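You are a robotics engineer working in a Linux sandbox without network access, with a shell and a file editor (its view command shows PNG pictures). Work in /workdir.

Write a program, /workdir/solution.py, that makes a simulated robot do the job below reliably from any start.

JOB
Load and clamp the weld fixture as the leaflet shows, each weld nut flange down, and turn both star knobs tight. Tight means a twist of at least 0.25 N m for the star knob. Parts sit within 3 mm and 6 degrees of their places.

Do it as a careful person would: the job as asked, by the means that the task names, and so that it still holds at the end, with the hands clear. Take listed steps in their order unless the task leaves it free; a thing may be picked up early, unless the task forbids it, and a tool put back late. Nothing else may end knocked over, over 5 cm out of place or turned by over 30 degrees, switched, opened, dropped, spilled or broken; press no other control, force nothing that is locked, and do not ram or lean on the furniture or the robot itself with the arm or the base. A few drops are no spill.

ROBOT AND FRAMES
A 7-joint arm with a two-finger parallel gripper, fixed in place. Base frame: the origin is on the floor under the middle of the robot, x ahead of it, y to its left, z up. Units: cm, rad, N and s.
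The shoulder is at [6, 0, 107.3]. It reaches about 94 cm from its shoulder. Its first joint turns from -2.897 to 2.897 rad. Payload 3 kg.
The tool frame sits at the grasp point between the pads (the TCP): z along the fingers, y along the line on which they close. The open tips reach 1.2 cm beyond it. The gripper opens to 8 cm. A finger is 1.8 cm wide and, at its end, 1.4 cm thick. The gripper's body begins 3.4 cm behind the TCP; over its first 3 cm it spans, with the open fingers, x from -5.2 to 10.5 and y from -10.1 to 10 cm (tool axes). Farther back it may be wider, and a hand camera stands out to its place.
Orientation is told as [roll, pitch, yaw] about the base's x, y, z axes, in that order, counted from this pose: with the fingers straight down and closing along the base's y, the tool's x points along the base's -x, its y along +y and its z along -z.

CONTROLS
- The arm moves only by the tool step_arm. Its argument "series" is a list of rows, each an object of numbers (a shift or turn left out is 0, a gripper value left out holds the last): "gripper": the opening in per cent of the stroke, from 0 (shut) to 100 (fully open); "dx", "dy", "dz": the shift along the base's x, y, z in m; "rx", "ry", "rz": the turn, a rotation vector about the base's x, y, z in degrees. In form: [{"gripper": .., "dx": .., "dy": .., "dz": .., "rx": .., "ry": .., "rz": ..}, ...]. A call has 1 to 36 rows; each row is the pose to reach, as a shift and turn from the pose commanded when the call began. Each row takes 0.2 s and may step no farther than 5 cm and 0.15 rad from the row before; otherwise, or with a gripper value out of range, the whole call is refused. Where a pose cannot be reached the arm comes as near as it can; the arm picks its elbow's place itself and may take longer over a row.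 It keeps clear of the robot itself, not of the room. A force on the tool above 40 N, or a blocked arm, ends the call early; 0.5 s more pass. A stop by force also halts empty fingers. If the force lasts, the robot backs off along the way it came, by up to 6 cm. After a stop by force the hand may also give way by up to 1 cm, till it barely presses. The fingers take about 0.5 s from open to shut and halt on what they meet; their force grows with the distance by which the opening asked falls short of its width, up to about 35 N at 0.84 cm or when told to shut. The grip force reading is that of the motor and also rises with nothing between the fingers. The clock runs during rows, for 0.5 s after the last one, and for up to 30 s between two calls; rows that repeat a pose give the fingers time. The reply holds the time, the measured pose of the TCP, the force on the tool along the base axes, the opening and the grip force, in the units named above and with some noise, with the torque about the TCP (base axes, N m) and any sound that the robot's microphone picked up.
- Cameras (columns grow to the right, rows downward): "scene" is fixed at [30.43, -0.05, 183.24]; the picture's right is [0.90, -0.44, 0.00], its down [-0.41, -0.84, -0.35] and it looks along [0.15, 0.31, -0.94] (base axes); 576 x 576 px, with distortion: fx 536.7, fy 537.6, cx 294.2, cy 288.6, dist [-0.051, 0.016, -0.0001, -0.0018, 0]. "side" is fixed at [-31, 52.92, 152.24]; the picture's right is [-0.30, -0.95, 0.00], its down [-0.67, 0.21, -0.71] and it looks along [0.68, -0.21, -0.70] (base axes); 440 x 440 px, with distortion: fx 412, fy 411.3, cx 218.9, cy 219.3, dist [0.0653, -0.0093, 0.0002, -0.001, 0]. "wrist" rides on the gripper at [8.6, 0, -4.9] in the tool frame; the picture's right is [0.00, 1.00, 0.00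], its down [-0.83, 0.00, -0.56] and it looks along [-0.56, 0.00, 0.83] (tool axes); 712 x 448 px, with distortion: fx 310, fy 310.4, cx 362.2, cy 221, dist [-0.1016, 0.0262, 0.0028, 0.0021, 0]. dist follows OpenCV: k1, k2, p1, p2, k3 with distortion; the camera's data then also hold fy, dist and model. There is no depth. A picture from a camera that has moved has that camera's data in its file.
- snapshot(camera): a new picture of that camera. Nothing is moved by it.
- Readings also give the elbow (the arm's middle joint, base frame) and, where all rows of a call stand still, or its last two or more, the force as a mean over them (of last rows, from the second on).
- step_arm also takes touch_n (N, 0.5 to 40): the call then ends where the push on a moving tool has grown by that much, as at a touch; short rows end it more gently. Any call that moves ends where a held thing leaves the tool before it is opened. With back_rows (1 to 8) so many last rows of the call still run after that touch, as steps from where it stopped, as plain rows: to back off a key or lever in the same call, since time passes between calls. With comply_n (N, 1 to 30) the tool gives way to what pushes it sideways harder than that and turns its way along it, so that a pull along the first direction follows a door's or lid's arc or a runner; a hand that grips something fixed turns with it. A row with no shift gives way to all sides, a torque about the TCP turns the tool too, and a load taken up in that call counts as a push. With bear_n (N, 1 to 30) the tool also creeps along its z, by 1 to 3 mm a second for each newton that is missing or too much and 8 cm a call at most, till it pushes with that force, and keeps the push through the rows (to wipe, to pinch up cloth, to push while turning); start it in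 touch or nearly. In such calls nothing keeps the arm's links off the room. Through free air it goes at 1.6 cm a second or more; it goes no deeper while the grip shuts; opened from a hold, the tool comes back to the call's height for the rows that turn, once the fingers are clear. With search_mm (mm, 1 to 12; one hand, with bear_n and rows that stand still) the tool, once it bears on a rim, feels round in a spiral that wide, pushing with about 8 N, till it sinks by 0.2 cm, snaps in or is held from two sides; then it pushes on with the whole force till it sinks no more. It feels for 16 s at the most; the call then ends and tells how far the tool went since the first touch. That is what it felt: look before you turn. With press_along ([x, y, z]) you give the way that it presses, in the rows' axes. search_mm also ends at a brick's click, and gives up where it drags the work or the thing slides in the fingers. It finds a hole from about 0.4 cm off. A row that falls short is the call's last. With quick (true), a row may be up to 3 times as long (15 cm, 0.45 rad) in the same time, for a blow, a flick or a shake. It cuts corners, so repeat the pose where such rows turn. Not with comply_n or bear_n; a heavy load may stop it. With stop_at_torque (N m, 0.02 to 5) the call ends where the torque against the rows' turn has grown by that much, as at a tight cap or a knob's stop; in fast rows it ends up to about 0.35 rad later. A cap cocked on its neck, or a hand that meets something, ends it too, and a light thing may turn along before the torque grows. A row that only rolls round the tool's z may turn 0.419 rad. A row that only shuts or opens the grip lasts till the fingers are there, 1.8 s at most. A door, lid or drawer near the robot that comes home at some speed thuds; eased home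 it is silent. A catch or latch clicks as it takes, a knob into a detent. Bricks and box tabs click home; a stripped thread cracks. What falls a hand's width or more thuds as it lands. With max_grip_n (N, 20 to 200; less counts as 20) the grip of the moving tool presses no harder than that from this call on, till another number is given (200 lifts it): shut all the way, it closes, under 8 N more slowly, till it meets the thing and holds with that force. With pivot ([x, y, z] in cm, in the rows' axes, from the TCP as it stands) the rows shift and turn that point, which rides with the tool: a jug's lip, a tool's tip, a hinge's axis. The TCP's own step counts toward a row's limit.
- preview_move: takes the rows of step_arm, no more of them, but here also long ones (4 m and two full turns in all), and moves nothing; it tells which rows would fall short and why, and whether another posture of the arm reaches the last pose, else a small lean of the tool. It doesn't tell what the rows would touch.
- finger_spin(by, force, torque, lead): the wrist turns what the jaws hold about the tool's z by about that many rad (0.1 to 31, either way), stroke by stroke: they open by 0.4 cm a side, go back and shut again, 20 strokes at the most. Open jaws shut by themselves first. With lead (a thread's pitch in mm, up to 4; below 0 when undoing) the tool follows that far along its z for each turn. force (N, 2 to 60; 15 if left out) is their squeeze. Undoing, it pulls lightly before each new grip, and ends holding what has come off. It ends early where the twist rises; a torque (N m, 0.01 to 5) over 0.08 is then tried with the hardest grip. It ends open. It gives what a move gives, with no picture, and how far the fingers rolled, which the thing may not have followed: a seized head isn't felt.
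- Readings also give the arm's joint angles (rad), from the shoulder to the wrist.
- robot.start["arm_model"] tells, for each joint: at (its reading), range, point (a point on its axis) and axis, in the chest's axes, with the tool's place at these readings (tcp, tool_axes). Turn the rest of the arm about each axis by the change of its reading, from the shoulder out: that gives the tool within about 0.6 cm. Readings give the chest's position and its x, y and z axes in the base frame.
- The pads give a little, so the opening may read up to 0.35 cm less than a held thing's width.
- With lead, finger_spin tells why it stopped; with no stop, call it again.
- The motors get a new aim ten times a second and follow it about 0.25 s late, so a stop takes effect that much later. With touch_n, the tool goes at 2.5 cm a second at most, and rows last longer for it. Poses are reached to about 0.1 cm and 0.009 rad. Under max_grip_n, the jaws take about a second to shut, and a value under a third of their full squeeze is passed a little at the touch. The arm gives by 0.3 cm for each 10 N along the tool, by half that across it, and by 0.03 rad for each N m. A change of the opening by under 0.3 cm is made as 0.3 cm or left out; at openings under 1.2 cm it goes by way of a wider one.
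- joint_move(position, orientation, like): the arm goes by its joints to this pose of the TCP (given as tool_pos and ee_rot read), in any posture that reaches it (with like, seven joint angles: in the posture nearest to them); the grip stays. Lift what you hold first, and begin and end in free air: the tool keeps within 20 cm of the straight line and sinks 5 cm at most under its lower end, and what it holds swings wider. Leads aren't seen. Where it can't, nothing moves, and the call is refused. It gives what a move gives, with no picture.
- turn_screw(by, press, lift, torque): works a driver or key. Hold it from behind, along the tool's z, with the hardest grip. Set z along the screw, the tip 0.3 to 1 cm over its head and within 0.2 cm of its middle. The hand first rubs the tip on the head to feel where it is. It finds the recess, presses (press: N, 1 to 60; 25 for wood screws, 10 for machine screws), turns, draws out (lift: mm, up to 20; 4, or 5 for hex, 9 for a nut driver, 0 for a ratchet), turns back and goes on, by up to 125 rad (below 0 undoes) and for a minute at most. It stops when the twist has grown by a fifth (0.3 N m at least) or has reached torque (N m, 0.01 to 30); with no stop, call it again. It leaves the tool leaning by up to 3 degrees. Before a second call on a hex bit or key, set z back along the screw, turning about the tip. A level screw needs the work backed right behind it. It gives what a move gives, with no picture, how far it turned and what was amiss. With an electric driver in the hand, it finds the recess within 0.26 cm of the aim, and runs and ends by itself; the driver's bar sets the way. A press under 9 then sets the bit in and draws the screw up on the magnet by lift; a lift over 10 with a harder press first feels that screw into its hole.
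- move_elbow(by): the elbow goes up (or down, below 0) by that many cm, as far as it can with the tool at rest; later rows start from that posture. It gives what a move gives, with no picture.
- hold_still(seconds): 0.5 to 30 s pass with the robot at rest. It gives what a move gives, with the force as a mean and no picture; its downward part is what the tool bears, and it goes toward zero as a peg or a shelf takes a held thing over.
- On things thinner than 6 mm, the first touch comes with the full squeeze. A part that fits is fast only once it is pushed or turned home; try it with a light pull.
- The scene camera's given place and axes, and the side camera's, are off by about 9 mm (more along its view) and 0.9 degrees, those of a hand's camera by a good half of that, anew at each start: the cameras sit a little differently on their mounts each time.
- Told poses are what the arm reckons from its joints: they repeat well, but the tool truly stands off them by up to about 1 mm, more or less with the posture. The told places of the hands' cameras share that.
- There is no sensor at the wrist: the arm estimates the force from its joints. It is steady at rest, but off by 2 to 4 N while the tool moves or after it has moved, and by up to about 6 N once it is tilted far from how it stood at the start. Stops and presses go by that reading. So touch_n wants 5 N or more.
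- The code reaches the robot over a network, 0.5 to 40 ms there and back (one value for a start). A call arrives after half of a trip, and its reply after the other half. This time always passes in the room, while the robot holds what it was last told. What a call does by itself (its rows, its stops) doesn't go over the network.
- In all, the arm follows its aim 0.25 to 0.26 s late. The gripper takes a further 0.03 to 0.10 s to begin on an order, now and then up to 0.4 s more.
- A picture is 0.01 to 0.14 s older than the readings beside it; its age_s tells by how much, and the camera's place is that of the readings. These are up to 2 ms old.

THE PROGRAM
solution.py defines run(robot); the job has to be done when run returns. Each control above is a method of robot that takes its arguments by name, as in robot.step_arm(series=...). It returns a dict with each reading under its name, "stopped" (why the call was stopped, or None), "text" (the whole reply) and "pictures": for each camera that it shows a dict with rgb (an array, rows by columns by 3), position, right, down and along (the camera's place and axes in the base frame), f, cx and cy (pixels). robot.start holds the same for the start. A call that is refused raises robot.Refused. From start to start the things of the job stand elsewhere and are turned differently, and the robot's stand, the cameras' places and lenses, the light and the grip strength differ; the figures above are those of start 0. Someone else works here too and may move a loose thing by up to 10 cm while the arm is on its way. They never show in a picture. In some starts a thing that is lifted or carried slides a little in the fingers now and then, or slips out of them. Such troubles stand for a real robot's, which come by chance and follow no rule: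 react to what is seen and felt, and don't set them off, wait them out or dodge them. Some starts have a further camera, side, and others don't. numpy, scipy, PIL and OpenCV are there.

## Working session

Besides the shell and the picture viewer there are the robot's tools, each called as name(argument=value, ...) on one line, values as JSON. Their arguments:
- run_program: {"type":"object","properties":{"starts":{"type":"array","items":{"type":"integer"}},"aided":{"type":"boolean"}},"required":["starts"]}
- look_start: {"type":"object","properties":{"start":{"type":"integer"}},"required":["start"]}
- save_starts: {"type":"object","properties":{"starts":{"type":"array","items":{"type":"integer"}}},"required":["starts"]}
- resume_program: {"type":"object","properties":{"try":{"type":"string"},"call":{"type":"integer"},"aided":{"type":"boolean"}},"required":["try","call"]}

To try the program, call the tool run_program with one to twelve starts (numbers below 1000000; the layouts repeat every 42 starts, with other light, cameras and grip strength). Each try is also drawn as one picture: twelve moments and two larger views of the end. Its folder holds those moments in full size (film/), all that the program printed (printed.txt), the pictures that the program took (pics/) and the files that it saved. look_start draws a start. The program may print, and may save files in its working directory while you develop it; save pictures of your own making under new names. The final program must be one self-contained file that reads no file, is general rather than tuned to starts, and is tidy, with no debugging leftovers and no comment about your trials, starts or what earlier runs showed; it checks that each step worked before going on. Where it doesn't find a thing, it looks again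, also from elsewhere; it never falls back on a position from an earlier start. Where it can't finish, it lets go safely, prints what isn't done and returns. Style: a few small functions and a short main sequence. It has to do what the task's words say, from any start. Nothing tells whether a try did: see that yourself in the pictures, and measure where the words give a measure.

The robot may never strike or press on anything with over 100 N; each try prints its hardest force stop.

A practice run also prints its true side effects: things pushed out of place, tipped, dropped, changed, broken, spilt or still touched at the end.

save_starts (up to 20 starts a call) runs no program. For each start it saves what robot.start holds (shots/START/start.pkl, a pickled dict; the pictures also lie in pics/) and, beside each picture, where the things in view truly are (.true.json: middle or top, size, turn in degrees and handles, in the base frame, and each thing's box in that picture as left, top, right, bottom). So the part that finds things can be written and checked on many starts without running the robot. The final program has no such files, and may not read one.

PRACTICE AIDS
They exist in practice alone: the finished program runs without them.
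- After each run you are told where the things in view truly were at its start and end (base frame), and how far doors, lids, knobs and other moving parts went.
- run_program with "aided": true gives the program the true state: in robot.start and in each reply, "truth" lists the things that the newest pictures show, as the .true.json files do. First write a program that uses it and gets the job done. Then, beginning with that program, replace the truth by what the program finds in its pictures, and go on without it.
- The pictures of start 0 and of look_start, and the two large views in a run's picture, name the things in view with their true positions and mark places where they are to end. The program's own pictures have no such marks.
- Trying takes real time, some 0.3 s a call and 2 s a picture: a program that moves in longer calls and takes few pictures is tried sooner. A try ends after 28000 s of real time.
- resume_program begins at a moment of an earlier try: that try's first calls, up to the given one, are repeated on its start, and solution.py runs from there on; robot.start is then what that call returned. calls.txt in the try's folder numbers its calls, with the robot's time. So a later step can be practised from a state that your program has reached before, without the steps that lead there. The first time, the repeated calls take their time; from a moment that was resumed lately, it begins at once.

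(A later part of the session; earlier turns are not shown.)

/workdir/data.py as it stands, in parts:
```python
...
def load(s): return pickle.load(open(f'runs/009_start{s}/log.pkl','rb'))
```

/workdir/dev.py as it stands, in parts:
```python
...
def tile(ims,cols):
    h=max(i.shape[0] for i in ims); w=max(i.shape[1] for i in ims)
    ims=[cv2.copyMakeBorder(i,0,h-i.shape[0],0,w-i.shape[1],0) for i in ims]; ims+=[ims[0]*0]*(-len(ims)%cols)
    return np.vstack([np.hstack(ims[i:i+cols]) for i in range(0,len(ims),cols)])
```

```bash
cd /workdir && cat src/35_plan.py src/40_job.py src/90_dev.py build.sh
```

```text
# ---------------------------------------------------------------- planning

# Where a part is held: the angle about its axis at which the jaws close (degrees), its width there, the TCP.
GRIPS = {
    "pin": [(a, 1.2, (0, 0, 3.4)) for a in range(0, 180, 15)],
    "block": [(90, 2.96, (0, 0, 2.7)), (0, 3.94, (0, 0, 2.7))],
    "pillar": [(90, 3.56, (0, 0, 1.75))],
    "doubler": [(90, 4.16, (0, 0, 1.7)), (0, 6, (0, 0, 1.5))],
    "nut": [(a, 1.72, (0, 0, 1.5)) for a in (30, 90, 150)],
    "bracket": [(90, 4.16, (0, 0, 1.5)), (0, 3.4, (0, 0, 1.5))],
    "cleat": [(0, 3.6, (0, -0.7, 1.5)), (90, 3.35, (0, 0.08, 1.3))],
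    "strap": [(0, 2, (0, y, 1.5)) for y in (-1.1, -0.3, -1.9)],
    "knob": [(a, 3.55, (0, 0, 2)) for a in (30, 90, 150)],
}
REACH = 71.6                        # the most that the arm stretches from shoulder to wrist


@dataclass(eq=False)
class Grasp:
    tool: np.ndarray                # the tool's pose in the part's frame
    width: float
    opening: float                  # of the jaws as they come
    cost: float


class Space:
    """Tells how near the hand, and what it holds, come to the things."""

    def __init__(self, things):
        clouds = [apply(thing.pose, thing.shape.skin) for thing in things]
        self.clouds = [(cloud, cloud.min(0) - 2, cloud.max(0) + 2) for cloud in clouds]

    def gap(self, T, boxes):
        """The least distance of boxes that ride on T to any thing (2 cm at the most) or, tripled, to the bench."""
        middles, halves = boxes.mean(1), (boxes[:, 1] - boxes[:, 0]) / 2
        centres, spans = apply(T, middles), halves @ abs(T[:3, :3].T)
        least = min(2, 3 * ((centres - spans)[:, 2].min() - BENCH))
        for cloud, low, high in self.clouds:
            near = np.all((centres + spans > low) & (centres - spans < high), axis=1)
            points = (cloud - T[:3, 3]) @ T[:3, :3] if near.any() else None
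            for middle, half in zip(middles[near], halves[near]):
                least = min(least, np.sqrt((np.square((abs(points - middle) - half).clip(0)) @ np.ones(3)).min()))
        return least

    def room(self, path, opening, held=None):
        """The least gap along the tool poses; below zero where one is out of reach."""
        if any(stretch(T) > REACH for T in path):
            return -1
        least, hand = 2, hand_boxes(opening)
        for T in reversed(path):
            least = min(least, self.gap(T, hand), self.gap(T @ held.pose, held.shape.bounds) if held else 2)
            if least <= 0:
                break
        return least


def above(T, height):
    """Poses from so much higher straight down to T."""
    return [rise(h) @ T for h in np.linspace(height, 0, int(height) + 1)]


def lean_of(T):
    return np.arccos(np.clip(-T[2, 2], -1, 1))


def level_grips(thing):
    """The tool poses, fingers down, and the widths for those of a part's grips whose jaws close about level."""
    for (angle, width, point), side in itertools.product(GRIPS[thing.kind], SIDES):
        y = thing.pose[:3, :3] @ [side * np.cos(np.radians(angle)), side * np.sin(np.radians(angle)), 0]
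        if abs(y[2]) < 0.2:
            x, T = np.cross(y, [0, 0, -1]) / np.hypot(*y[:2]), pose(apply(thing.pose, point))
            T[:3, :3] = np.c_[x, y, np.cross(x, y)]
            yield T, width


def off_bench(T, opening):
    """The tool pose, raised if its fingertips would touch the bench."""
    tips = apply(T, box((-0.92, 0.92), (-opening / 2 - 1.4, opening / 2 + 1.4), [1.2]))
    return rise(max(0, BENCH + 0.2 - tips[:, 2].min())) @ T


def square_grasps(thing):
    """Grasps with the pads flat on the part, so that its pose in the hand is known."""
    for (T, width), lean, play in itertools.product(level_grips(thing), np.arange(-8, 9) / 10, (1.2, 0.6)):
        tool = off_bench(T @ pose(turn=(0, lean, 0)), width + play)
        cost = lean_of(tool) + (1.2 - play) / 2 + 0.3 * norm((apply(thing.pose, thing.shape.middle) - T[:3, 3])[:2])
        yield Grasp(inv(thing.pose) @ tool, width, width + play, cost)


def rough_grasps(thing):
    """Grasps that are turned, tilted or shallow: good enough to take a part out of a tight or far spot."""
    grips, skin = list(level_grips(thing)), apply(thing.pose, thing.shape.skin)
    spread = [0.14, 0.55, 0.45, min(0.3 * thing.shape.radius, 0.8), 0.5]
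    for k, x in enumerate(np.random.default_rng(0).normal(size=(14000 if grips else 0, 5)) * spread):
        T, width = grips[k % len(grips)]
        T = off_bench(T @ pose((x[3], 0, -x[4]), (0, 0, x[2])) @ pose(turn=(x[0], x[1], 0)), width + 0.6)
        p = (skin - T[:3, 3]) @ T[:3, :3]
        swept, firm = (p[(abs(p[:, 0]) < w) & (p[:, 2] < z), 1] for w, z in ((1.05, 1.3), (0.7, 0.85)))
        if len(firm) and 0.93 * width < np.ptp(firm) and np.ptp(swept) < 7.2:
            T = T @ pose((0, (swept.min() + swept.max()) / 2, 0))
            cost = abs(x) @ [4, 0.6, 0.4 if PERIOD[thing.kind] < 2 else 1.5, 0.4, 0.5]
            yield Grasp(inv(thing.pose) @ T, np.ptp(firm), np.ptp(swept) + 0.7, cost)


def usable(T):
    return stretch(T) < REACH and -1.9 < wrist_turn(T) < 3.5


def best_pick(thing, options, space):
    """Of (cost, grasp, target) options, the grasp and target that do best once tight gaps count as a cost."""
    best, rooms = (9, None, None), {}
    for cost, grasp, target in sorted(options, key=lambda option: option[0]):
        if cost > best[0]:
            break
        if grasp not in rooms:
            rooms[grasp] = space.room(above(thing.pose @ grasp.tool, 5), grasp.opening)
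        cost += 3 * max(0.6 - rooms[grasp], 0)
        if rooms[grasp] > 0.1 and cost < best[0]:
            room = 2 if target is None else space.room(above(target @ grasp.tool, 5), grasp.width + 0.3)
            if room > 0.03 and cost + max(0.5 - room, 0) < best[0]:
                best = cost + max(0.5 - room, 0), grasp, target
    return best[1:]


def plan_load(thing, goal, space, now):
    """A grasp that takes a part from where it lies to its goal, and the goal as turned to suit it."""
    options = []
    targets = [goal @ spin(a) for a in np.arange(0, 2 * PI - 0.01, max(PERIOD[thing.kind], PI / 6))]
    for grasp in square_grasps(thing):
        pick = thing.pose @ grasp.tool
        if lean_of(goal @ grasp.tool) < (0.55 if thing.kind == "pin" else 0.06) and usable(pick):
            for target in targets:
                put = target @ grasp.tool
                turns = np.abs(np.diff([wrist_turn(T) for T in (now, pick, put)])).sum()
                if usable(put):
                    options.append((grasp.cost + 3 * lean_of(put) + 0.03 * turns, grasp, target))
    return best_pick(thing, options, space)


def plan_fetch(thing, space):
    """Any grasp that gets a part out of where it lies."""
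    grasps = [*square_grasps(thing), *rough_grasps(thing)]
    return best_pick(thing, [(g.cost, g, None) for g in grasps if usable(thing.pose @ g.tool)], space)[0]


def plan_route(start, goal, space, opening, held):
    """Poses that lead from start to goal, as low and as straight as the things allow."""
    need = min(0.9, 0.9 * space.room([start, goal], opening, held))
    ways = itertools.product((0, 1.5, 3, 5, 8, 12, 18, 26), (0, 8, 18), (0, 8, 18))
    for lift, *pulls in sorted(ways, key=lambda way: 3 * way[0] + sum(way[1:])):
        level = max(start[2, 3], goal[2, 3]) + lift
        up, over = (rise(level - T[2, 3]) @ T for T in (start, goal))
        inward = [pose((*(SHOULDER - T[:3, 3])[:2] / norm((SHOULDER - T[:3, 3])[:2]) * pull, 0)) @ T
                  for T, pull in zip((up, over), pulls)]
        route = [up, *inward, over, goal]
        if space.room([T for A, B in zip([start] + route, route) for T in between(A, B, 2)], opening, held) >= need:
            return route
    return None


# ---------------------------------------------------------------- the job

# The leaflet's steps: the part, its seats in the fixture's frame, and how far over a seat it meets its guide.
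STEPS = [("pin", [(-10.3, 0, 1.85), (10.3, 0, 1.85)], 1.65),
         ("block", [(0, 0, 1.25)], 2.65),
         ("pillar", [(0, 0, 2.2)], 2.95),
         ("doubler", [(-5.8, 0, 2.95), (5.8, 0, 2.95)], 1.6),
         ("nut", [(x, 0, 4.3) for x in (-7.3, -4.3, 4.3, 7.3)], 1.4),
         ("bracket", [(0, 0, 2.95)], 1.2),
         ("cleat", [(-5.8, -4, 2.4), (5.8, -4, 2.4)], 1.25),
         ("strap", [(-12.8, 4.2, 4.1), (12.8, 4.2, 4.1)], 2.35),
         ("knob", [(-12.8, 4.2, 5.3), (12.8, 4.2, 5.3)], 1.15)]
FREE = (1, 1, 1, 0.04, 0.04, 0.04)


class Failure(Exception):
    pass


class Station:
    """The arm and what is known of the bench."""

    def __init__(self, robot):
        self.arm, self.things, self.held, self.top = Arm(robot), [], None, None

    @property
    def fixture(self):
        return self.things[0]

    def others(self, thing):
        return [other for other in self.things if other is not thing]

    def missing(self):
        kinds = [kind for kind, seats, _ in STEPS for _ in seats]
        for thing in self.things[3:] + [self.held] * bool(self.held):
            kinds.remove(thing.kind)
        return kinds

    def travel(self, goal, opening=None):
        route = plan_route(self.arm.pose, goal, Space(self.things), max(opening or 0, self.arm.opening), self.held)
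        if route is None:
            log('no route')
            return False
        return self.arm.move(*route, opening=opening)

    def look_at(self, point, distance, yaw, lean):
        """A picture of a point, from as near to the asked viewpoint as reach and room allow."""
        T, space = aim(point, distance, yaw, lean), Space(self.things)
        for _ in range(40):
            if stretch(T) < REACH - 1.5 and space.room([T], 8) > 1.5:
                break
            T = pose((*(SHOULDER - T[:3, 3])[:2] / 70, 0)) @ T
        self.travel(T, 8)
        return self.arm.look()


def sight_fixture(view, starts):
    shape = SHAPES["fixture"]
    return max((fit([view], shape, slide(view, shape, T, 2.5)[1], FREE) for T in starts),
               key=lambda f: f[1], default=(None, 0))


def first_sight(arm):
    """A picture from high over the fixture, and the fixture's pose in it."""
    spots = [T[:3, 3] for picture in arm.robot.start["pictures"].values() for T in plate_poses(View(picture))[:1]]
    spots += [(SHOULDER[0] + 58 * np.cos(a), 58 * np.sin(a), BENCH) for a in (0, 0.7, -0.7)]
    arm.move(rise(max(0, 108 - arm.pose[2, 3])) @ arm.pose, opening=8)
    for spot in spots:
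        arm.move(aim(spot, 46, bearing(spot), -0.15))
        view = arm.look()
        T, score = sight_fixture(view, plate_poses(view))
        if score > 0.5:
            return view, inv(view.camera) @ T
    raise Failure("the fixture is not to be seen")


def survey(station):
    """Look over the bench, work out how the camera sits, and find the fixture, the leaflet and the parts."""
    arm, sightings = station.arm, [first_sight(station.arm)]
    views = [sightings[0][0]]

    def update(leaflet_views):
        arm.mount, F = calibrate(sightings)
        for view in views:
            view.camera = view.told @ arm.mount
        station.things[:2] = Thing("fixture", F, False), Thing("holder", F, False)
        if leaflet_views:
            station.things[2:] = [find_leaflet(leaflet_views, station.fixture)]

    update(views)
    for x, y, distance, turn, lean in ((0, 0, 27, -PI / 2, -0.1), (0, 0, 27, PI / 2, -0.1), (0, -2, 27, PI, -0.35),
                                       (0, -10, 32, 0, -0.25), (-36, -8, 32, 0, -0.25), (-33, 14, 32, 0, -0.25),
                                       (0, 12, 32, 0, -0.25), (31, 14, 32, 0, -0.25), (35, -8, 32, 0, -0.25)):
        F = station.fixture.pose
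        views.append(station.look_at(apply(F, (x, y, 0)), distance, turn_of(F)[2] + PI / 2 + turn, lean))
        T, score = sight_fixture(views[-1], [F])
        if score > 0.5:
            sightings.append((views[-1], inv(views[-1].camera) @ T))
            update(None)
    update(views)
    station.top = bench_top(views, station.things)
    station.things += find_parts(views, station.things, station.missing(), station.top)
    log('mount', arm.mount[:3, 3], np.degrees(turn_of(arm.mount)), 'F', station.fixture.pose[:3, 3], len(sightings), 'missing', station.missing())


def pick(station, thing, grasp):
    arm, others = station.arm, station.others(thing)
    if not station.travel(rise(5) @ thing.pose @ grasp.tool, grasp.opening):
        return False
    v1 = arm.look()
    T, score = fit([v1], thing.shape, slide(v1, thing.shape, thing.pose, 0.6, others)[1], (1, 1, 0.05, 0.005, 0.005, 0.002 if thing.kind == "pin" else 0.2), others)
    log('refit', (T - thing.pose)[:3, 3], np.degrees(turn_of(inv(thing.pose) @ T)), score, likeness([v1], Thing(thing.kind, T), others))
    thing.pose = T
    T = thing.pose @ grasp.tool
    arm.move(rise(2) @ T)
    ok = arm.move(T, step=0.5, touch_n=10)
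    log('down', ok, (inv(T) @ arm.pose)[:3, 3], np.degrees(turn_of(inv(T) @ arm.pose)))
    v2 = arm.look()
    T2, score = fit([v1, v2], thing.shape, thing.pose, (1, 1, 0.2, 0.005, 0.005, 0.002 if thing.kind == "pin" else 0.2), others, blurs=(4, 3, 2, 1.5, 1.5))
    log('refit2', (inv(arm.pose) @ T2 - inv(arm.pose) @ thing.pose)[:3, 3], score)
    arm.grip(0)
    log('grip', arm.opening, grasp.width, arm.reply['gripper_force'])
    H = inv(arm.pose) @ T2
    H[1, 3] = inv(grasp.tool)[1, 3]
    H[:3, :3] = inv(grasp.tool)[:3, :3]
    station.things.remove(thing)
    station.held = Thing(thing.kind, H)
    log('H', H[:3, 3], inv(grasp.tool)[:3, 3])
    inhand(station, arm.look())
    arm.move(rise(5) @ arm.pose)
    return True


def inhand(station, view):
    held = station.held
    T, score = fit([view], held.shape, view.tool @ held.pose, (0.3, 0.05, 0.3, 0.005, 0.1, 0.005), axes=view.tool, blurs=(6, 4, 3, 2, 1.5, 1.5))
    H = inv(view.tool) @ T
    log('inhand', (H - held.pose)[:3, 3], np.degrees(turn_of(H @ inv(held.pose))), score)
    return H


def insert(station, target, entry):
    arm, held = station.arm, station.held
    hover = max(BENCH + 7.6 - target[2, 3], entry + 0.7)
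    station.travel(rise(hover) @ target @ inv(held.pose))
    arm.move(rise(entry + 0.7) @ target @ inv(held.pose))
    view = arm.look()
    inhand(station, view)
    F = station.fixture.pose
    T, score = fit([view], station.fixture.shape, F, (0.3, 0.3, 0.3, 0.002, 0.002, 0.005), station.things[1:] + [Thing(held.kind, view.tool @ held.pose)], blurs=(4, 3, 2, 1.5, 1.5))
    seen = T @ inv(F) @ target
    log('fixture', arm.pose[:3, :3].T @ (seen - target)[:3, 3], np.degrees(turn_of(inv(F) @ T)), score)
    put = seen @ inv(held.pose)
    for k in range(3):
        arm.move(rise(entry + 0.35) @ put)
        log('settle', (arm.pose - rise(entry + 0.35) @ put)[:3, 3], np.degrees(turn_of(inv(put) @ arm.pose)))
    arm.move(rise(-0.6) @ put, step=0.2, touch_n=7)
    log('insert', (arm.pose - put)[:3, 3], arm.reply['stopped'], arm.reply['wrist_force'])
    if (arm.pose - put)[2, 3] > 0.3 and held.kind != 'knob':
        arm.send([arm.pose] * 3, bear_n=10, search_mm=3)
        log('search', (arm.pose - put)[:3, 3], arm.reply['text'])
    if held.kind == 'knob':
        for k in range(3):
            r = arm.note(arm.robot.finger_spin(by=20, force=25, torque=0.4, lead=1.25))
            log('spin', (arm.pose - put)[:3, 3], r['text'])
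    else:
        arm.grip(arm.opening + 0.6)
    arm.move(rise(5) @ arm.pose)
    station.held = None
    thing = Thing(held.kind, target, False)
    view = arm.look()
    T, score = fit([view], thing.shape, seen, (0.3, 0.3, 0.3, 0.05, 0.05, 0.1), station.things)
    log('check', (inv(F) @ T)[:3, 3], np.degrees(turn_of(inv(seen) @ T)), score)
    station.things.append(thing)


def run(robot):
    station = Station(robot)
    survey(station)
    for kind, seats, entry in STEPS:
        for seat in seats:
            mark(station, kind, seat)
            goal = station.fixture.pose @ pose(seat)
            if any(t.kind == kind and not t.loose and norm((t.pose - goal)[:3, 3]) < 0.5 for t in station.things):
                continue
            for thing in sorted((t for t in station.things if t.kind == kind and t.loose), key=lambda t: norm(t.middle - goal[:3, 3])):
                grasp, target = plan_load(thing, goal, Space(station.others(thing)), station.arm.pose)
                if grasp:
                    pick(station, thing, grasp)
                    insert(station, target, entry)
                    break


import pickle
def _f(x):
    if isinstance(x, (float, np.floating)): return f'{x:.2f}'
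    if isinstance(x, np.ndarray) or (isinstance(x, (list, tuple)) and x and isinstance(x[0], (int, float, np.floating))): return '[' + ' '.join(f'{v:.2f}' for v in np.ravel(x)) + ']'
    return str(x)
_N = [0, 0]
def log(*a):
    open('log.txt', 'a').write(f'{_N[0]}/{_N[1]} ' + ' '.join(map(_f, a)) + '\n')
def mark(station, *a):
    log('=====', *a, 't', station.arm.reply['t'], 'q', station.arm.reply.get('joint angles'))
    pickle.dump(dict(mount=station.arm.mount, top=np.packbits(station.top), things=[(t.kind, t.pose, t.loose) for t in station.things]), open(f'state_{_N[0]}.pkl', 'wb'))
class Spy:
    def __init__(s, r): s.r, s.start, s.calls = r, r.start, []
    def __getattr__(s, name):
        def f(**k):
            o = getattr(s.r, name)(**k); _N[0] += 1; _N[1] += name == 'snapshot'
            s.calls.append((_N[0], name, k, {a: b for a, b in o.items() if a != 'pictures'}))
            return o
        return f
_run = run
def run(robot):
    spy = Spy(robot)
    try: _run(spy)
    finally: pickle.dump(spy.calls, open('calls.pkl', 'wb'))
#!/bin/sh
# build.sh [run-folder call] : dev build, optionally with the state saved at that call
cd /workdir; cat src/[1-8]*.py src/90_dev.py > solution.py; cat src/[1-8]*.py > lib.py; echo "def log(*a): pass" >> lib.py
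if [ -n "$1" ]; then python - "$1" "$2" >> solution.py <<'P'
import sys
print(f'''
_S = pickle.loads({open(f"runs/{sys.argv[1]}/state_{sys.argv[2]}.pkl","rb").read()!r})
_N[0] = {sys.argv[2]}
def survey(station):
    station.arm.mount = _S['mount']; station.things = [Thing(*t) for t in _S['things']]
    station.top = np.unpackbits(_S['top']).astype(bool)
''')
P
fi
python -c "import solution"
```

```bash
cd /workdir && cat src/20_vision.py src/25_find.py
```

```text
# ---------------------------------------------------------------- pictures

LENS = np.array([[0, -0.8275, -0.5614, 8.6], [1, 0, 0, 0], [0, -0.5614, 0.8275, -4.9], [0, 0, 0, 1]])


class View:
    """A picture with its camera. mount is how the camera truly sits against its told pose."""

    def __init__(self, picture, mount=np.eye(4), opening=None):
        self.told = np.eye(4)
        self.told[:3] = np.transpose([picture[k] for k in ("right", "down", "along", "position")])
        self.camera = self.told @ mount
        self.tool = self.told @ inv(LENS)
        self.focal = np.array([picture["f"], picture.get("fy", picture["f"])])
        self.centre = np.array([picture["cx"], picture["cy"]])
        self.dist = np.array(picture.get("dist", np.zeros(5)), float)
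        self.rgb = picture["rgb"].astype(np.float32)
        self.tone = cv2.GaussianBlur(np.sqrt(self.rgb + 8), (0, 0), 0.6)
        self.free = np.pad(np.ones(np.subtract(self.rgb.shape[:2], 8), np.uint8), 4)
        for corners in [] if opening is None else hand_boxes(opening)[:4]:
            self.paint(self.free, [apply(self.tool, box(*corners.T))], 0)

    def project(self, points):
        p = apply(inv(self.camera), points)
        x, y = (p[:, :2] / p[:, 2:].clip(0.5)).clip(-1.8, 1.8).T
        k1, k2, p1, p2, k3 = self.dist
        r = x * x + y * y
        gain = 1 + r * (k1 + r * (k2 + r * k3))
        return np.c_[x * gain + 2 * p1 * x * y + p2 * (r + 2 * x * x),
                     y * gain + 2 * p2 * x * y + p1 * (r + 2 * y * y)] * self.focal + self.centre

    def on_level(self, pixels, z):
        """Where the pixels' rays meet the level z."""
        bent = (np.reshape(pixels, (-1, 1, 2)) - self.centre) / self.focal
        rays = np.insert(cv2.undistortPoints(bent, np.eye(3), self.dist)[:, 0], 2, 1, axis=1)
        rays, eye = rays @ self.camera[:3, :3].T, self.camera[:3, 3]
        return eye + rays * (z - eye[2]) / rays[:, 2:].clip(None, -0.01)

    def paint(self, mask, solids, value=1):
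        for points in solids:
            cv2.fillConvexPoly(mask, cv2.convexHull(self.project(points).round().astype(np.int32)), value)
        return mask

    def shows(self, points):
        return lookup(self.free, self.project(points)) > 0

    def edges(self, shape, T, others=()):
        """The shape's edges that the picture can show, in the base frame: points, directions, lengths."""
        eye = self.camera[:3, 3]
        e = shape.outline(apply(inv(T), eye))
        points = apply(T, e[:, :3])
        keep = self.shows(points)
        for other in others:
            back = inv(other.pose)
            keep[keep] = ~other.shape.hides(apply(back, points[keep]), apply(back, eye))
        return points[keep], e[keep, 3:6] @ T[:3, :3].T, e[keep, 12]

    @cached_property
    def colours(self):
        """Which pixels have each of the parts' colours, judged against the bench."""
        r, g, b = np.moveaxis(np.log(cv2.GaussianBlur(self.rgb, (0, 0), 1) + 6), 2, 0)
        bench = (abs(r - g) < 0.2) & (b - g < -0.03) & (b - g > -0.4) & (g > 4) & (self.free > 0)
        red, blue, light = (c - np.median(c[bench]) if bench.any() else c for c in (r - g, b - g, g))
        return {"steel": (red > -0.48) & (red < 0.05) & ((blue - red > 0.14) | (light < -1) | (g > 5.52)),
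                "brass": blue < -0.25, "copper": (red > 0.2) & (red < 0.62) & (blue > -0.42) & (blue < 0.05),
                "red": (red > 0.6) & (blue > -0.4), "bench": (abs(red) < 0.1) & (abs(blue) < 0.1)}

    @cached_property
    def edge_maps(self):
        """For eight directions, how well each pixel lies on an edge that faces that way."""
        gx, gy = (cv2.Sobel(self.tone, -1, *d, scale=1 / 8) for d in ((1, 0), (0, 1)))
        slopes = [norm(gx * np.cos(a) + gy * np.sin(a), axis=2) for a in np.arange(8, dtype=np.float32) * PI / 8]
        return [cv2.GaussianBlur((slopes[k] - slopes[k - 4]).clip(0, 0.8) * self.free, (0, 0), 1.3) for k in range(8)]

    def edge_offsets(self, pixels, normals, blur):
        """How far along each normal the nearest clear edge lies (px), and how clear it is (0 to 1)."""
        steps = np.arange(-int(6 * blur) - 4, int(6 * blur) + 5) / 2
        at = (pixels[:, None] + steps[:, None] * normals[:, None]).astype(np.float32)
        line = cv2.remap(self.tone, at, None, cv2.INTER_CUBIC, borderMode=cv2.BORDER_REPLICATE)
        slope = norm(line[:, 2:] - line[:, :-2], axis=2)
        before, here, after, steps = slope[:, :-2], slope[:, 1:-1], slope[:, 2:], steps[2:-2]
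        peaks = here * ((here > before) & (here >= after))
        best = np.arange(len(at)), np.argmax(peaks.clip(0, 2) * np.exp(-0.5 * (steps / blur) ** 2), axis=1)
        bend = (before + after - 2 * here)[best].clip(None, -1e-3)
        offsets = steps[best[1]] + ((before - after)[best] / bend / 4).clip(-0.3, 0.3)
        return offsets, (peaks[best] - 0.2).clip(0, 1)


def lookup(image, pixels):
    """The image's values at the pixels; 0 outside it."""
    u, v = np.moveaxis(np.round(pixels).astype(int), -1, 0)
    height, width = image.shape[:2]
    return image[v.clip(0, height - 1), u.clip(0, width - 1)] * ((u >= 0) & (u < width) & (v >= 0) & (v < height))


def normals_in(view, points, directions):
    """The edges' pixels, their normals, and the pixels per cm along them."""
    pixels = view.project(points)
    along = (view.project(points + 0.01 * directions) - pixels) * 100
    scale = norm(along, axis=1) + 1e-6
    return pixels, along[:, ::-1] * [-1, 1] / scale[:, None], scale


def fit(views, shape, start, slack, others=(), axes=np.eye(4), blurs=(3, 3, 2, 1.5, 1, 1)):
    """Move a shape till its edges meet those in the pictures; gives the pose and the share of edges met.

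    slack is how far it may be expected to shift (cm) and turn (rad), along the given axes.
    """
    frame = pose(apply(start, shape.middle), turn_of(axes))
    state, T, stiffness = np.zeros(6), start, 1 / np.square(slack)
    for blur in blurs:
        A, b, met, total = np.diag(stiffness), -stiffness * state, 0, 1
        for view in views:
            points, directions, lengths = view.edges(shape, T, others)
            if len(points) < 12:
                continue
            pixels, normals, scale = normals_in(view, points, directions)
            offsets, clear = view.edge_offsets(pixels, normals, blur)
            size = (lengths * scale).clip(0, 4) / 4
            weight = size * clear / (1 + (offsets / (0.6 * blur)) ** 2) / blur ** 2
            arms = points - apply(T, shape.middle)
            moves = [*frame[:3, :3].T, *[np.cross(axis, arms) for axis in frame[:3, :3].T]]
            J = 1e3 * np.array([np.sum((view.project(points + 1e-3 * m) - pixels) * normals, axis=1) for m in moves])
            A, b = A + J * weight @ J.T, b + J * weight @ offsets
            met, total = met + np.sum(size * clear * np.exp(-0.5 * offsets ** 2)), total + size.sum()
        state = state + np.linalg.solve(A, b)
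        T = frame @ pose(state[:3], state[3:]) @ inv(frame) @ start
    return T, met / total


def slide(view, shape, T, reach, others=()):
    """Shift a shape by up to reach (cm) over the bench, to where its edges match best; gives match and pose."""
    points, directions, lengths = view.edges(shape, T, others)
    if len(points) < 12:
        return 0.0, T
    pixels, normals, scale = normals_in(view, points, directions)
    bins = np.round(np.arctan2(normals[:, 1], normals[:, 0]) * 8 / PI).astype(int) % 8
    middle = points.mean(0)
    r = int(reach * view.focal[0] / norm(middle - view.camera[:3, 3])) + 1
    match = np.zeros((2 * r + 1, 2 * r + 1), np.float32)
    weights = lengths * scale / np.sum(lengths * scale)
    for (u, v), k, weight in zip(pixels, bins, weights):
        match += weight * cv2.getRectSubPix(view.edge_maps[k], match.shape, (u, v))
    _, best, _, at = cv2.minMaxLoc(match)
    return best, pose(view.on_level(view.project([middle]) + at - r, middle[2])[0] - middle) @ T


def plate_poses(view):
    """The two ways in which the fixture could stand on the largest teal patch within reach."""
    r, g, b = np.moveaxis(np.log(cv2.GaussianBlur(view.rgb, (0, 0), 1) + 6), 2, 0)
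    teal = ((r - g < -0.4) & (b - g > -0.08) & (b - g < 0.32) & (g > 3.5)).astype(np.uint8)
    teal = cv2.morphologyEx(teal, cv2.MORPH_OPEN, np.ones((3, 3)))
    labels = cv2.connectedComponents(cv2.dilate(teal, np.ones((9, 9))))[1][teal > 0]
    if len(labels) < 100:
        return []
    points = view.on_level(np.argwhere(teal)[:, ::-1], BENCH + 1.2)[:, :2]
    near = norm(points - SHOULDER[:2], axis=1) < 85
    if near.sum() < 100:
        return []
    middle, size, angle = cv2.minAreaRect(points[labels == np.bincount(labels[near]).argmax()].astype(np.float32))
    if not 10 < max(size) < 45:
        return []
    yaw = np.radians(angle + 90 * (size[1] > size[0]))
    return [pose((*middle, BENCH), (0, 0, yaw + k * PI)) @ pose((0, -0.4, 0)) for k in (0, 1)]


def calibrate(sightings):
    """The camera's mount and the fixture's pose that agree best with sightings: (view, pose before its camera)."""
    marks = box((-14, -7, 0, 7, 14), (-6, 0, 7), (1, 4))
    shown = [(view, marks[view.shows(apply(view.camera @ seen, marks))], seen) for view, seen in sightings]

    def unpack(x):
        return pose(x[:3], x[3:6]), pose((*x[6:8], BENCH + x[8]), (0, 0, x[9]))

    def errors(x):
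        mount, fixture = unpack(x)
        off = [apply(inv(view.told @ mount) @ fixture, points) - apply(seen, points) for view, points, seen in shown]
        return np.r_[np.vstack(off).ravel() / 0.25, x[:3] / 0.4, x[3:6] / 0.012, x[8] / 0.06]

    first = sightings[0][0].told @ sightings[0][1]
    return unpack(least_squares(errors, np.r_[np.zeros(6), first[:2, 3], 0, turn_of(first)[2]], loss="soft_l1").x)


# ---------------------------------------------------------------- finding things

KINDS = {"steel": ("pillar", "doubler", "cleat", "pin"), "brass": ("strap", "bracket", "nut"),
         "copper": ("block",), "red": ("knob",)}
COLOUR = {kind: colour for colour, kinds in KINDS.items() for kind in kinds}
PERIOD = dict(pillar=PI, doubler=PI, block=PI, nut=PI / 3, knob=PI / 3, pin=PI / 12,
              strap=2 * PI, bracket=2 * PI, cleat=2 * PI)       # turns that leave a part as it was
GRID = np.dstack(np.meshgrid(np.arange(-64, 64, 0.4), np.arange(-36, 36, 0.4), 0)).reshape(-1, 3)
GRID_SIZE = (180, 320)


def covered(view, things, margin):
    mask = view.paint(np.zeros_like(view.free), [points for thing in things for points in thing.solids])
    return cv2.dilate(mask, np.ones((2 * margin + 1,) * 2)) > 0


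def coloured(views, colour, points, known):
    """Which of the points have the colour in the pictures where no known thing accounts for it."""
    hits = seen = 0
    for view in views:
        rest = (view.free > 0) & ~covered(view, known, 3)
        pixels = view.project(points)
        hits, seen = hits + lookup(view.colours[colour] & rest, pixels), seen + lookup(rest, pixels)
    return (hits > 0.7 * seen) & (hits >= min(2, len(views)))


def bench_top(views, known):
    """Which cells of the grid round the fixture lie on the bench."""
    cells = coloured(views, "bench", apply(known[0].pose, GRID), known).reshape(GRID_SIZE).astype(np.uint8)
    cells = cv2.morphologyEx(cells, cv2.MORPH_OPEN, np.ones((5, 5)))
    labels = cv2.connectedComponents(cells)[1]
    hull = cv2.convexHull(np.argwhere(labels == np.bincount(labels[cells > 0]).argmax())[:, ::-1])
    return cv2.erode(cv2.fillConvexPoly(np.zeros_like(cells), hull, 1), np.ones((7, 7))).ravel() > 0


def likeness(views, thing, others):
    """How well a thing's edges and colour match the pictures (0 to 1)."""
    scores = []
    for view in views:
        T, edges = fit([view], thing.shape, thing.pose, (0.1, 0.1, 0.05, 0.005, 0.005, 0.02), others, blurs=(2, 1, 1))
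        here, colour = [Thing(thing.kind, T)], view.colours[COLOUR[thing.kind]]
        rest = (view.free > 0) & ~covered(view, others, 2)
        inside = colour[covered(view, here, 0) & rest]
        outside = colour[covered(view, here, 7) & ~covered(view, here, 3) & rest]
        fill, spill = (inside.sum() + 7) / (len(inside) + 10), outside.sum() / (len(outside) + 10)
        scores.append(edges * min(fill + 0.1, 1) * (1 - spill))
    return np.mean(scores)


def resting_poses(kind, seed, yaw, tumbled):
    """The ways in which a part may stand, or also lie, with its middle over the seed."""
    shape, tips = SHAPES[kind], [(0, 0, 0)]
    if kind == "pin":
        tips += [(0.45, 0, 0), (1.45, 0, 0)]
    elif tumbled:
        tips += [(PI, 0, 0), (PI / 2, 0, 0), (-PI / 2, 0, 0), (0, PI / 2, 0), (0, -PI / 2, 0)]
    for tip in tips:
        turns = np.arange(0, 2 * PI if any(tip) else PERIOD[kind], PI if kind == "pillar" else PI / 8)
        for turn, shift in itertools.product(turns, (-9, 0, 9) if kind == "pillar" else (0,)):
            T = spin(yaw + turn) @ pose((shift, 0, 0), tip) @ pose(-shape.middle)
            yield pose((*seed[:2], BENCH - apply(T, shape.corners)[:, 2].min())) @ T


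def identify(views, kind, seed, yaw, others, tumbled):
    """The pose in which a part of this kind explains the pictures round the seed best, with its score."""
    shape, found = SHAPES[kind], []
    slack = (1, 1, 0.4, 0.2, 0.2, 0.3) if tumbled or kind == "pin" else (1, 1, 0.05, 0.005, 0.005, 0.3)
    starts = [slide(views[0], shape, T, 1.2 + shape.radius / 4, others) for T in resting_poses(kind, seed, yaw, tumbled)]
    for _, start in sorted(starts, key=lambda s: -s[0])[:10 if tumbled else 5]:
        thing = Thing(kind, fit(views, shape, start, slack, others, blurs=(3, 2, 1.5, 1))[0])
        found.append((likeness(views, thing, others) + 0.03 * thing.pose[2, 2], thing))
    return max(found, key=lambda f: f[0])


def thickest(cells, untried, least):
    """Which cells make up the ridge of the thickest patch."""
    mask = cv2.morphologyEx(cells.reshape(GRID_SIZE).astype(np.uint8), cv2.MORPH_CLOSE, np.ones((5, 5)))
    depth = cv2.distanceTransform(mask * untried.reshape(GRID_SIZE), cv2.DIST_L2, 5)
    labels = cv2.connectedComponents((depth > max(0.7 * depth.max(), least)).astype(np.uint8))[1].ravel()
    return (labels == labels[depth.argmax()]) & (labels > 0)


def find_parts(views, known, wanted, area, tumbled=False):
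    """Look for parts of the wanted kinds in the area's cells, among what the known things don't explain."""
    found, wanted = [], list(wanted)
    for colour, height in [*itertools.product(KINDS, [0.6]), ("steel", 1.8), *itertools.product(KINDS, [3.2])]:
        points, todo, untried = apply(known[0].pose @ rise(height), GRID), area.copy(), area.copy()
        for _ in range(16):
            kinds = [kind for kind in KINDS[colour] if kind in wanted]
            if not kinds:
                break
            todo[todo] = coloured(views, colour, points[todo], known + found)
            ridge = thickest(todo, untried, 1.2 if height < 3 else 0.5)
            if not ridge.any():
                break
            seed = points[ridge].mean(0)
            untried &= ~ridge & (norm(points - seed, axis=1) > 1.2)
            along = np.linalg.svd(points[ridge] - seed, full_matrices=False)[2][0]
            around = seed + box((-2.5, 2.5), (-2.5, 2.5), (0, 2))
            near = sorted(views, key=lambda v: norm(v.camera[:3, 3] - seed) - 80 * v.shows(around).mean())[:3]
            near = [view for view in near if view.shows([seed])[0]] or near
            c = [identify(near, kind, seed, np.arctan2(along[1], along[0]), known + found, tumbled) for kind in kinds]
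            score, thing = max(c, key=lambda f: f[0])
            if score > 0.45:
                found.append(thing)
                wanted.remove(thing.kind)
            log('seed', colour, apply(inv(known[0].pose), seed), thing.kind, score)
    return found


def find_leaflet(views, fixture):
    shape = SHAPES["leaflet"]
    starts = [slide(views[0], shape, fixture.pose @ pose((x, y, 0), (0, 0, yaw)), 3, [fixture])
              for x in range(-20, 21, 4) for y in range(8, 29, 4) for yaw in (-0.09, 0, 0.09)]
    fits = [fit(views, shape, T, (3, 3, 0.05, 0.002, 0.002, 0.1), [fixture], blurs=(6, 3, 2, 1.5))
            for _, T in sorted(starts, key=lambda s: -s[0])[:8]]
    return Thing("leaflet", max(fits, key=lambda f: f[1])[0], loose=False)
```

```bash
cd /workdir && sed -n '187,335p' runs/011_start0/log.txt | cut -c1-260 | grep -v -E "^(chest|elbow|joint|ee_rot|wrist_force|mean force|ft_torque|tool_pos)"; tail -30 runs/011_start0/calls.txt | cut -c1-200; ls runs/011_start0/pics | tail -12; ls runs/011_start0/film
```

```text
198/55 ===== nut [7.30 0.00 4.30] t 236.90 q [0.41 0.44 0.19 2.11 -0.14 0.60 -1.65]
200/55 elbow [1.04 1.04 0.41 1.21 -0.44 0.98 -1.90] [1.15 1.01 0.24 1.22 -0.26 0.95 -1.99] [0.03 0.00 0.01]
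201/56 refit [0.04 0.03 -0.00] [0.01 -0.00 -0.49] 0.90 0.64
203/56 down True [-0.00 -0.05 -0.05] [-0.10 0.12 -0.10]
204/57 refit2 [-0.01 0.02 0.01] 0.87
205/57 grip 1.63 1.72 34.90
205/57 H [0.04 0.00 1.53] [0.00 0.00 1.50]
206/58 inhand [0.00 0.02 0.06] [0.01 -0.30 -0.00] 0.80
210/59 inhand [0.03 0.03 0.05] [0.00 0.22 0.00] 0.88
210/59 fixture [0.01 0.03 -0.09] [0.04 0.01 -0.02] 0.72
211/59 settle [0.00 0.07 -0.03] [-0.16 -0.04 0.01]
212/59 settle [-0.03 -0.02 -0.02] [0.24 -0.15 -0.10]
213/59 settle [0.05 -0.07 0.07] [-0.16 -0.09 0.47]
214/59 insert [0.01 0.03 0.05] stopped in row 12: the force on the tool changed by as much as was asked; the commanded pose now lies on the row's line, as far along as the tool got [-2.50 0.00 0.60]
217/60 check [7.26 -0.07 4.33] [0.89 -0.51 0.17] 0.91
217/60 ===== bracket [0.00 0.00 2.95] t 257.10 q [0.57 0.45 -0.01 2.09 0.01 0.61 -1.80]
219/61 refit [0.07 0.02 0.05] [0.12 0.16 0.42] 0.75 0.76
221/61 down True [-0.08 0.08 0.13] [-0.06 0.04 0.22]
222/62 refit2 [-0.01 0.03 0.05] 0.62
223/62 grip 4.18 4.16 35.50
223/62 H [0.06 -0.00 1.43] [0.00 -0.00 1.50]
224/63 inhand [0.03 0.03 0.05] [0.06 -0.47 -0.10] 0.60
228/64 inhand [0.05 0.04 0.03] [0.06 -0.34 -0.14] 0.77
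228/64 fixture [-0.00 0.07 -0.04] [0.06 0.05 0.01] 0.70
229/64 settle [0.00 0.10 0.01] [0.23 -0.11 0.21]
230/64 settle [0.05 -0.04 -0.05] [-0.23 0.06 -0.31]
231/64 settle [-0.06 0.01 0.04] [0.17 -0.11 0.10]
232/64 insert [0.00 0.05 1.16] stopped in row 6: the force on the tool changed by as much as was asked; the commanded pose now lies on the row's line, as far along as the tool got [-1.20 1.20 1.30]
233/64 search [0.05 0.10 0.06] t: 276.1
gripper_width: 4.18
gripper_force: 34.6
the tool went since the first touch: [0.04, 0.06, -1.08]
stopped in row 3: it sank and bears again, or is held from two sides; the commanded pose is now the measured one
236/65 check [0.02 -0.08 2.99] [-0.09 0.15 0.09] 0.82
236/65 ===== cleat [-5.80 -4.00 2.40] t 277.90 q [0.66 0.45 0.03 2.13 -0.02 0.56 -1.65]
238/66 refit [0.01 -0.01 -0.03] [0.04 -0.00 0.88] 0.88 0.88
240/66 down True [0.05 -0.04 -0.02] [-0.01 0.13 -0.10]
241/67 refit2 [-0.04 0.00 0.08] 0.75
242/67 grip 3.58 3.60 35.70
242/67 H [0.62 -0.00 1.65] [0.70 -0.00 1.50]
243/68 inhand [0.12 0.03 -0.02] [-0.17 0.89 0.14] 0.80
247/69 inhand [0.09 0.03 0.01] [-0.03 0.87 0.02] 0.68
247/69 fixture [0.01 0.04 -0.05] [0.05 0.10 0.02] 0.76
248/69 settle [-0.03 -0.07 0.01] [0.02 0.00 0.20]
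249/69 settle [-0.01 0.04 -0.01] [0.02 -0.11 0.15]
250/69 settle [-0.02 0.04 -0.02] [0.02 0.00 -0.37]
251/69 insert [-0.02 -0.04 0.99] stopped in row 5: the force on the tool changed by as much as was asked; the commanded pose now lies on the row's line, as far along as the tool got [-1.90 0.20 0.30]
252/69 search [-0.10 0.01 -0.07] t: 306.9
gripper_width: 3.58
gripper_force: 35.3
the tool went since the first touch: [-0.07, 0.06, 0.0]
stopped in row 3: it sank and bears again, or is held from two sides; the commanded pose is now the measured one
255/70 check [-5.75 -3.95 2.41] [2.08 -0.58 -0.66] 0.85
255/70 ===== cleat [5.80 -4.00 2.40] t 308.70 q [0.41 0.39 0.35 2.30 -0.26 0.50 -2.94]
257/71 refit [0.08 0.03 -0.05] [0.13 0.07 0.66] 0.66 0.68
259/71 down True [-0.04 0.05 0.06] [-0.07 -0.04 -0.32]
260/72 refit2 [-0.02 0.01 0.00] 0.61
261/72 grip 3.58 3.60 35.20
261/72 H [-0.67 0.00 1.44] [-0.70 0.00 1.50]
262/73 inhand [-0.19 -0.00 -0.16] [-0.06 -6.55 0.04] 0.78
266/74 inhand [-0.01 0.02 0.05] [-0.03 0.17 0.03] 0.96
266/74 fixture [-0.01 -0.02 -0.08] [0.09 0.02 0.08] 0.74
267/74 settle [0.03 0.03 0.03] [-0.10 0.12 0.41]
268/74 settle [-0.07 -0.03 -0.00] [-0.10 0.12 -0.10]
269/74 settle [0.07 -0.05 0.01] [-0.10 0.12 -0.10]
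270/74 insert [0.01 0.05 -0.04] stopped in row 12: the force on the tool changed by as much as was asked; the commanded pose now lies on the row's line, as far along as the tool got [-1.80 -0.30 1.20]
273/75 check [5.80 -3.96 2.51] [1.77 -0.22 -0.14] 0.79
273/75 ===== strap [-12.80 4.20 4.10] t 327.60 q [0.84 0.40 -0.26 2.26 0.21 0.49 -0.37]
275/76 refit [-0.04 -0.02 -0.08] [-0.15 0.02 -0.04] 0.91 0.92
277/76 down True [-0.02 -0.03 0.02] [-0.15 0.02 0.04]
278/77 refit2 [-0.02 -0.03 0.02] 0.83
279/77 grip 1.97 2 34.90
279/77 H [-1.09 0.00 1.49] [-1.10 0.00 1.50]
280/78 inhand [-0.03 0.03 0.06] [-0.00 -0.20 -0.01] 0.91
284/79 inhand [-0.01 0.03 0.05] [-0.01 -0.22 0.02] 0.90
284/79 fixture [-0.07 0.02 -0.03] [-0.01 -0.00 -0.08] 0.72
285/79 settle [-0.03 0.05 -0.06] [0.11 -0.01 0.14]
286/79 settle [-0.04 -0.00 0.04] [-0.00 -0.12 0.14]
287/79 settle [0.07 -0.07 -0.02] [-0.00 -0.01 0.14]
288/79 insert [0.01 0.03 0.04] stopped in row 16: the force on the tool changed by as much as was asked; the commanded pose now lies on the row's line, as far along as the tool got [-0.30 0.00 0.40]
291/80 check [-12.87 4.23 4.17] [0.12 0.19 0.22] 0.96
291/80 ===== strap [12.80 4.20 4.10] t 346.90 q [1.11 0.51 -0.21 1.99 0.17 0.66 -0.00]
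293/80 elbow [0.73 0.79 -0.51 1.74 0.53 0.75 0.65] [0.38 0.71 -0.12 1.77 0.12 0.68 0.89] [0.00 -0.06 -0.03]
294/81 refit [0.02 -0.03 -0.07] [-0.18 0.00 0.04] 0.96 0.97
296/81 down True [-0.12 0.06 0.04] [-0.16 -0.06 -0.36]
297/82 refit2 [-0.03 0.03 0.06] 0.85
298/82 grip 1.97 2 34.80
298/82 H [-1.03 -0.00 1.51] [-1.10 -0.00 1.50]
299/83 inhand [0.02 0.02 0.00] [0.02 -0.11 0.04] 0.91
303/84 inhand [0.04 0.03 0.00] [-0.01 -0.17 -0.02] 0.91
303/84 fixture [-0.03 0.06 -0.06] [-0.00 -0.00 0.04] 0.78
304/84 settle [-0.07 -0.01 -0.10] [-0.17 -0.37 -0.03]
305/84 settle [-0.04 0.01 0.03] [-0.00 0.15 -0.03]
306/84 settle [0.05 0.05 -0.03] [-0.00 0.15 -0.03]
307/84 insert [0.08 -0.01 -0.05] stopped in row 17: the force on the tool changed by as much as was asked; the commanded pose now lies on the row's line, as far along as the tool got [-2.20 -1.50 0.70]
310/85 check [12.73 4.16 4.08] [-0.14 0.32 0.11] 0.94
310/85 ===== knob [-12.80 4.20 5.30] t 367.80 q [0.31 0.56 0.19 1.90 -0.16 0.69 -0.20]
312/86 refit [0.03 -0.09 0.02] [0.13 0.08 -0.17] 0.71 0.71
314/86 down True [0.03 -0.03 -0.08] [0.01 -0.42 -0.00]
315/87 refit2 [0.01 0.00 -0.03] 0.64
316/87 grip 3.31 3.55 34.60
316/87 H [-0.01 -0.00 1.98] [-0.00 -0.00 2.00]
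317/88 inhand [-0.28 0.02 0.15] [-0.01 -1.42 0.04] 0.61
319/88 elbow [-0.11 0.52 0.41 2.16 -0.38 0.53 -1.58] [0.12 0.48 0.18 2.17 -0.16 0.50 -1.73] [0.00 0.00 0.05]
322/89 inhand [-0.21 0.02 0.13] [-0.09 -0.82 0.10] 0.55
322/89 fixture [-0.05 0.10 -0.03] [0.03 0.01 -0.02] 0.73
323/89 settle [0.07 -0.02 -0.04] [0.20 0.01 0.01]
324/89 settle [-0.05 0.03 -0.04] [0.08 0.01 0.01]
325/89 settle [0.06 -0.03 0.08] [0.08 0.01 0.12]
326/89 insert [-0.02 0.01 1.16] stopped in row 5: the force on the tool changed by as much as was asked; the commanded pose now lies on the row's line, as far along as the tool got [-1.70 -1.00 0.20]
327/89 spin [-0.04 -0.04 0.91] t: 408.4
gripper_width: 0.0
gripper_force: 14.3
fingers rolled: 3.84
strokes: 2
stopped: the grip shut on nothing
328/89 spin [-0.04 -0.04 0.91] t: 410.4
322 381.4 s snapshot
323 382.2 s step_arm
324 382.9 s step_arm
325 383.6 s step_arm
326 385.2 s step_arm
327 408.4 s finger_spin
328 410.4 s finger_spin
329 412.4 s finger_spin
330 413.3 s step_arm
331 413.3 s snapshot
332 416.5 s step_arm
333 416.5 s snapshot
334 417.3 s step_arm
335 418.6 s step_arm
336 418.6 s snapshot
337 420.1 s step_arm
338 420.1 s snapshot
339 421.0 s step_arm
340 423.1 s step_arm
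341 423.8 s step_arm
342 423.8 s snapshot
343 424.6 s step_arm
344 425.3 s step_arm
345 426.0 s step_arm
346 427.7 s step_arm
347 493.1 s finger_spin
348 555.6 s finger_spin
349 589.6 s finger_spin
350 590.5 s step_arm
351 590.5 s snapshot
367_wrist.json
367_wrist.png
369_wrist.json
369_wrist.png
372_wrist.json
372_wrist.png
374_wrist.json
374_wrist.png
378_wrist.json
378_wrist.png
390_wrist.json
390_wrist.png
00_0s.png
01_27s.png
02_59s.png
03_89s.png
04_114s.png
05_134s.png
06_170s.png
07_202s.png
08_255s.png
09_326s.png
10_408s.png
11_590s.png
```

```bash
cd /workdir && cat dev.py | head -60; ls runs/011_start0/pics/*.png | tail -14; python - <<'P'
import json,glob
for f in glob.glob('shots/0/pics/*true.json')[:1]:
    d=json.load(open(f))
    for t in (d if isinstance(d,list) else d.get('things',d)):
        if 'knob' in str(t): print(t)
P
```

```text
import json,cv2,numpy as np,pickle,glob,os
def loadpic(path):
    p=json.load(open(path[:-4]+'.json')); p['rgb']=cv2.imread(path)[...,::-1]; return p
def draw(view,items,z=2,roi=None):
    x0,y0,x1,y1=roi or (0,0,view.rgb.shape[1],view.rgb.shape[0])
    im=cv2.resize(view.rgb[y0:y1,x0:x1].astype(np.uint8),None,fx=z,fy=z,interpolation=cv2.INTER_CUBIC)[...,::-1].copy()
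    for shape,T,*txt in items:
        P=view.edges(shape,T)[0]
        if not len(P): continue
        uv=(view.project(P)-[x0,y0]+.5)*z-.5
        for q in uv: cv2.circle(im,(int(round(q[0])),int(round(q[1]))),int(z>2),(255,0,255),-1)
        if txt: cv2.putText(im,txt[0],(int(uv[:,0].min()),int(uv[:,1].min())-3),0,.5,(0,255,255))
    return im
def tile(ims,cols):
    h=max(i.shape[0] for i in ims); w=max(i.shape[1] for i in ims)
    ims=[cv2.copyMakeBorder(i,0,h-i.shape[0],0,w-i.shape[1],0) for i in ims]; ims+=[ims[0]*0]*(-len(ims)%cols)
    return np.vstack([np.hstack(ims[i:i+cols]) for i in range(0,len(ims),cols)])
runs/011_start0/pics/331_wrist.png
runs/011_start0/pics/333_wrist.png
runs/011_start0/pics/337_wrist.png
runs/011_start0/pics/345_wrist.png
runs/011_start0/pics/347_wrist.png
runs/011_start0/pics/350_wrist.png
runs/011_start0/pics/352_wrist.png
runs/011_start0/pics/357_wrist.png
runs/011_start0/pics/367_wrist.png
runs/011_start0/pics/369_wrist.png
runs/011_start0/pics/372_wrist.png
runs/011_start0/pics/374_wrist.png
runs/011_start0/pics/378_wrist.png
runs/011_start0/pics/390_wrist.png
{'name': 'star knob', 'centre': [59.3, 17.6, 75.0], 'size': [3.9, 3.4, 2.1], 'yaw': 64.0, 'tilt': 0, 'foot_top_z': [74.0, 76.1], 'box': [550, 163, 581, 191]}
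```

```bash
cd /workdir && python - <<'P'
import cv2,numpy as np,glob
from dev import *
fs=sorted(glob.glob('runs/011_start0/pics/*.png'))[-10:]
ims=[]
for f in fs[1:]:
    im=cv2.imread(f)[40:330,230:500]
    im=cv2.resize(im,None,fx=2,fy=2,interpolation=cv2.INTER_CUBIC); cv2.putText(im,f[-13:-10],(5,20),0,.7,(0,255,255),2); ims.append(im)
cv2.imwrite('v/k.png',tile(ims,3))
P
```

```text
(no output)
```

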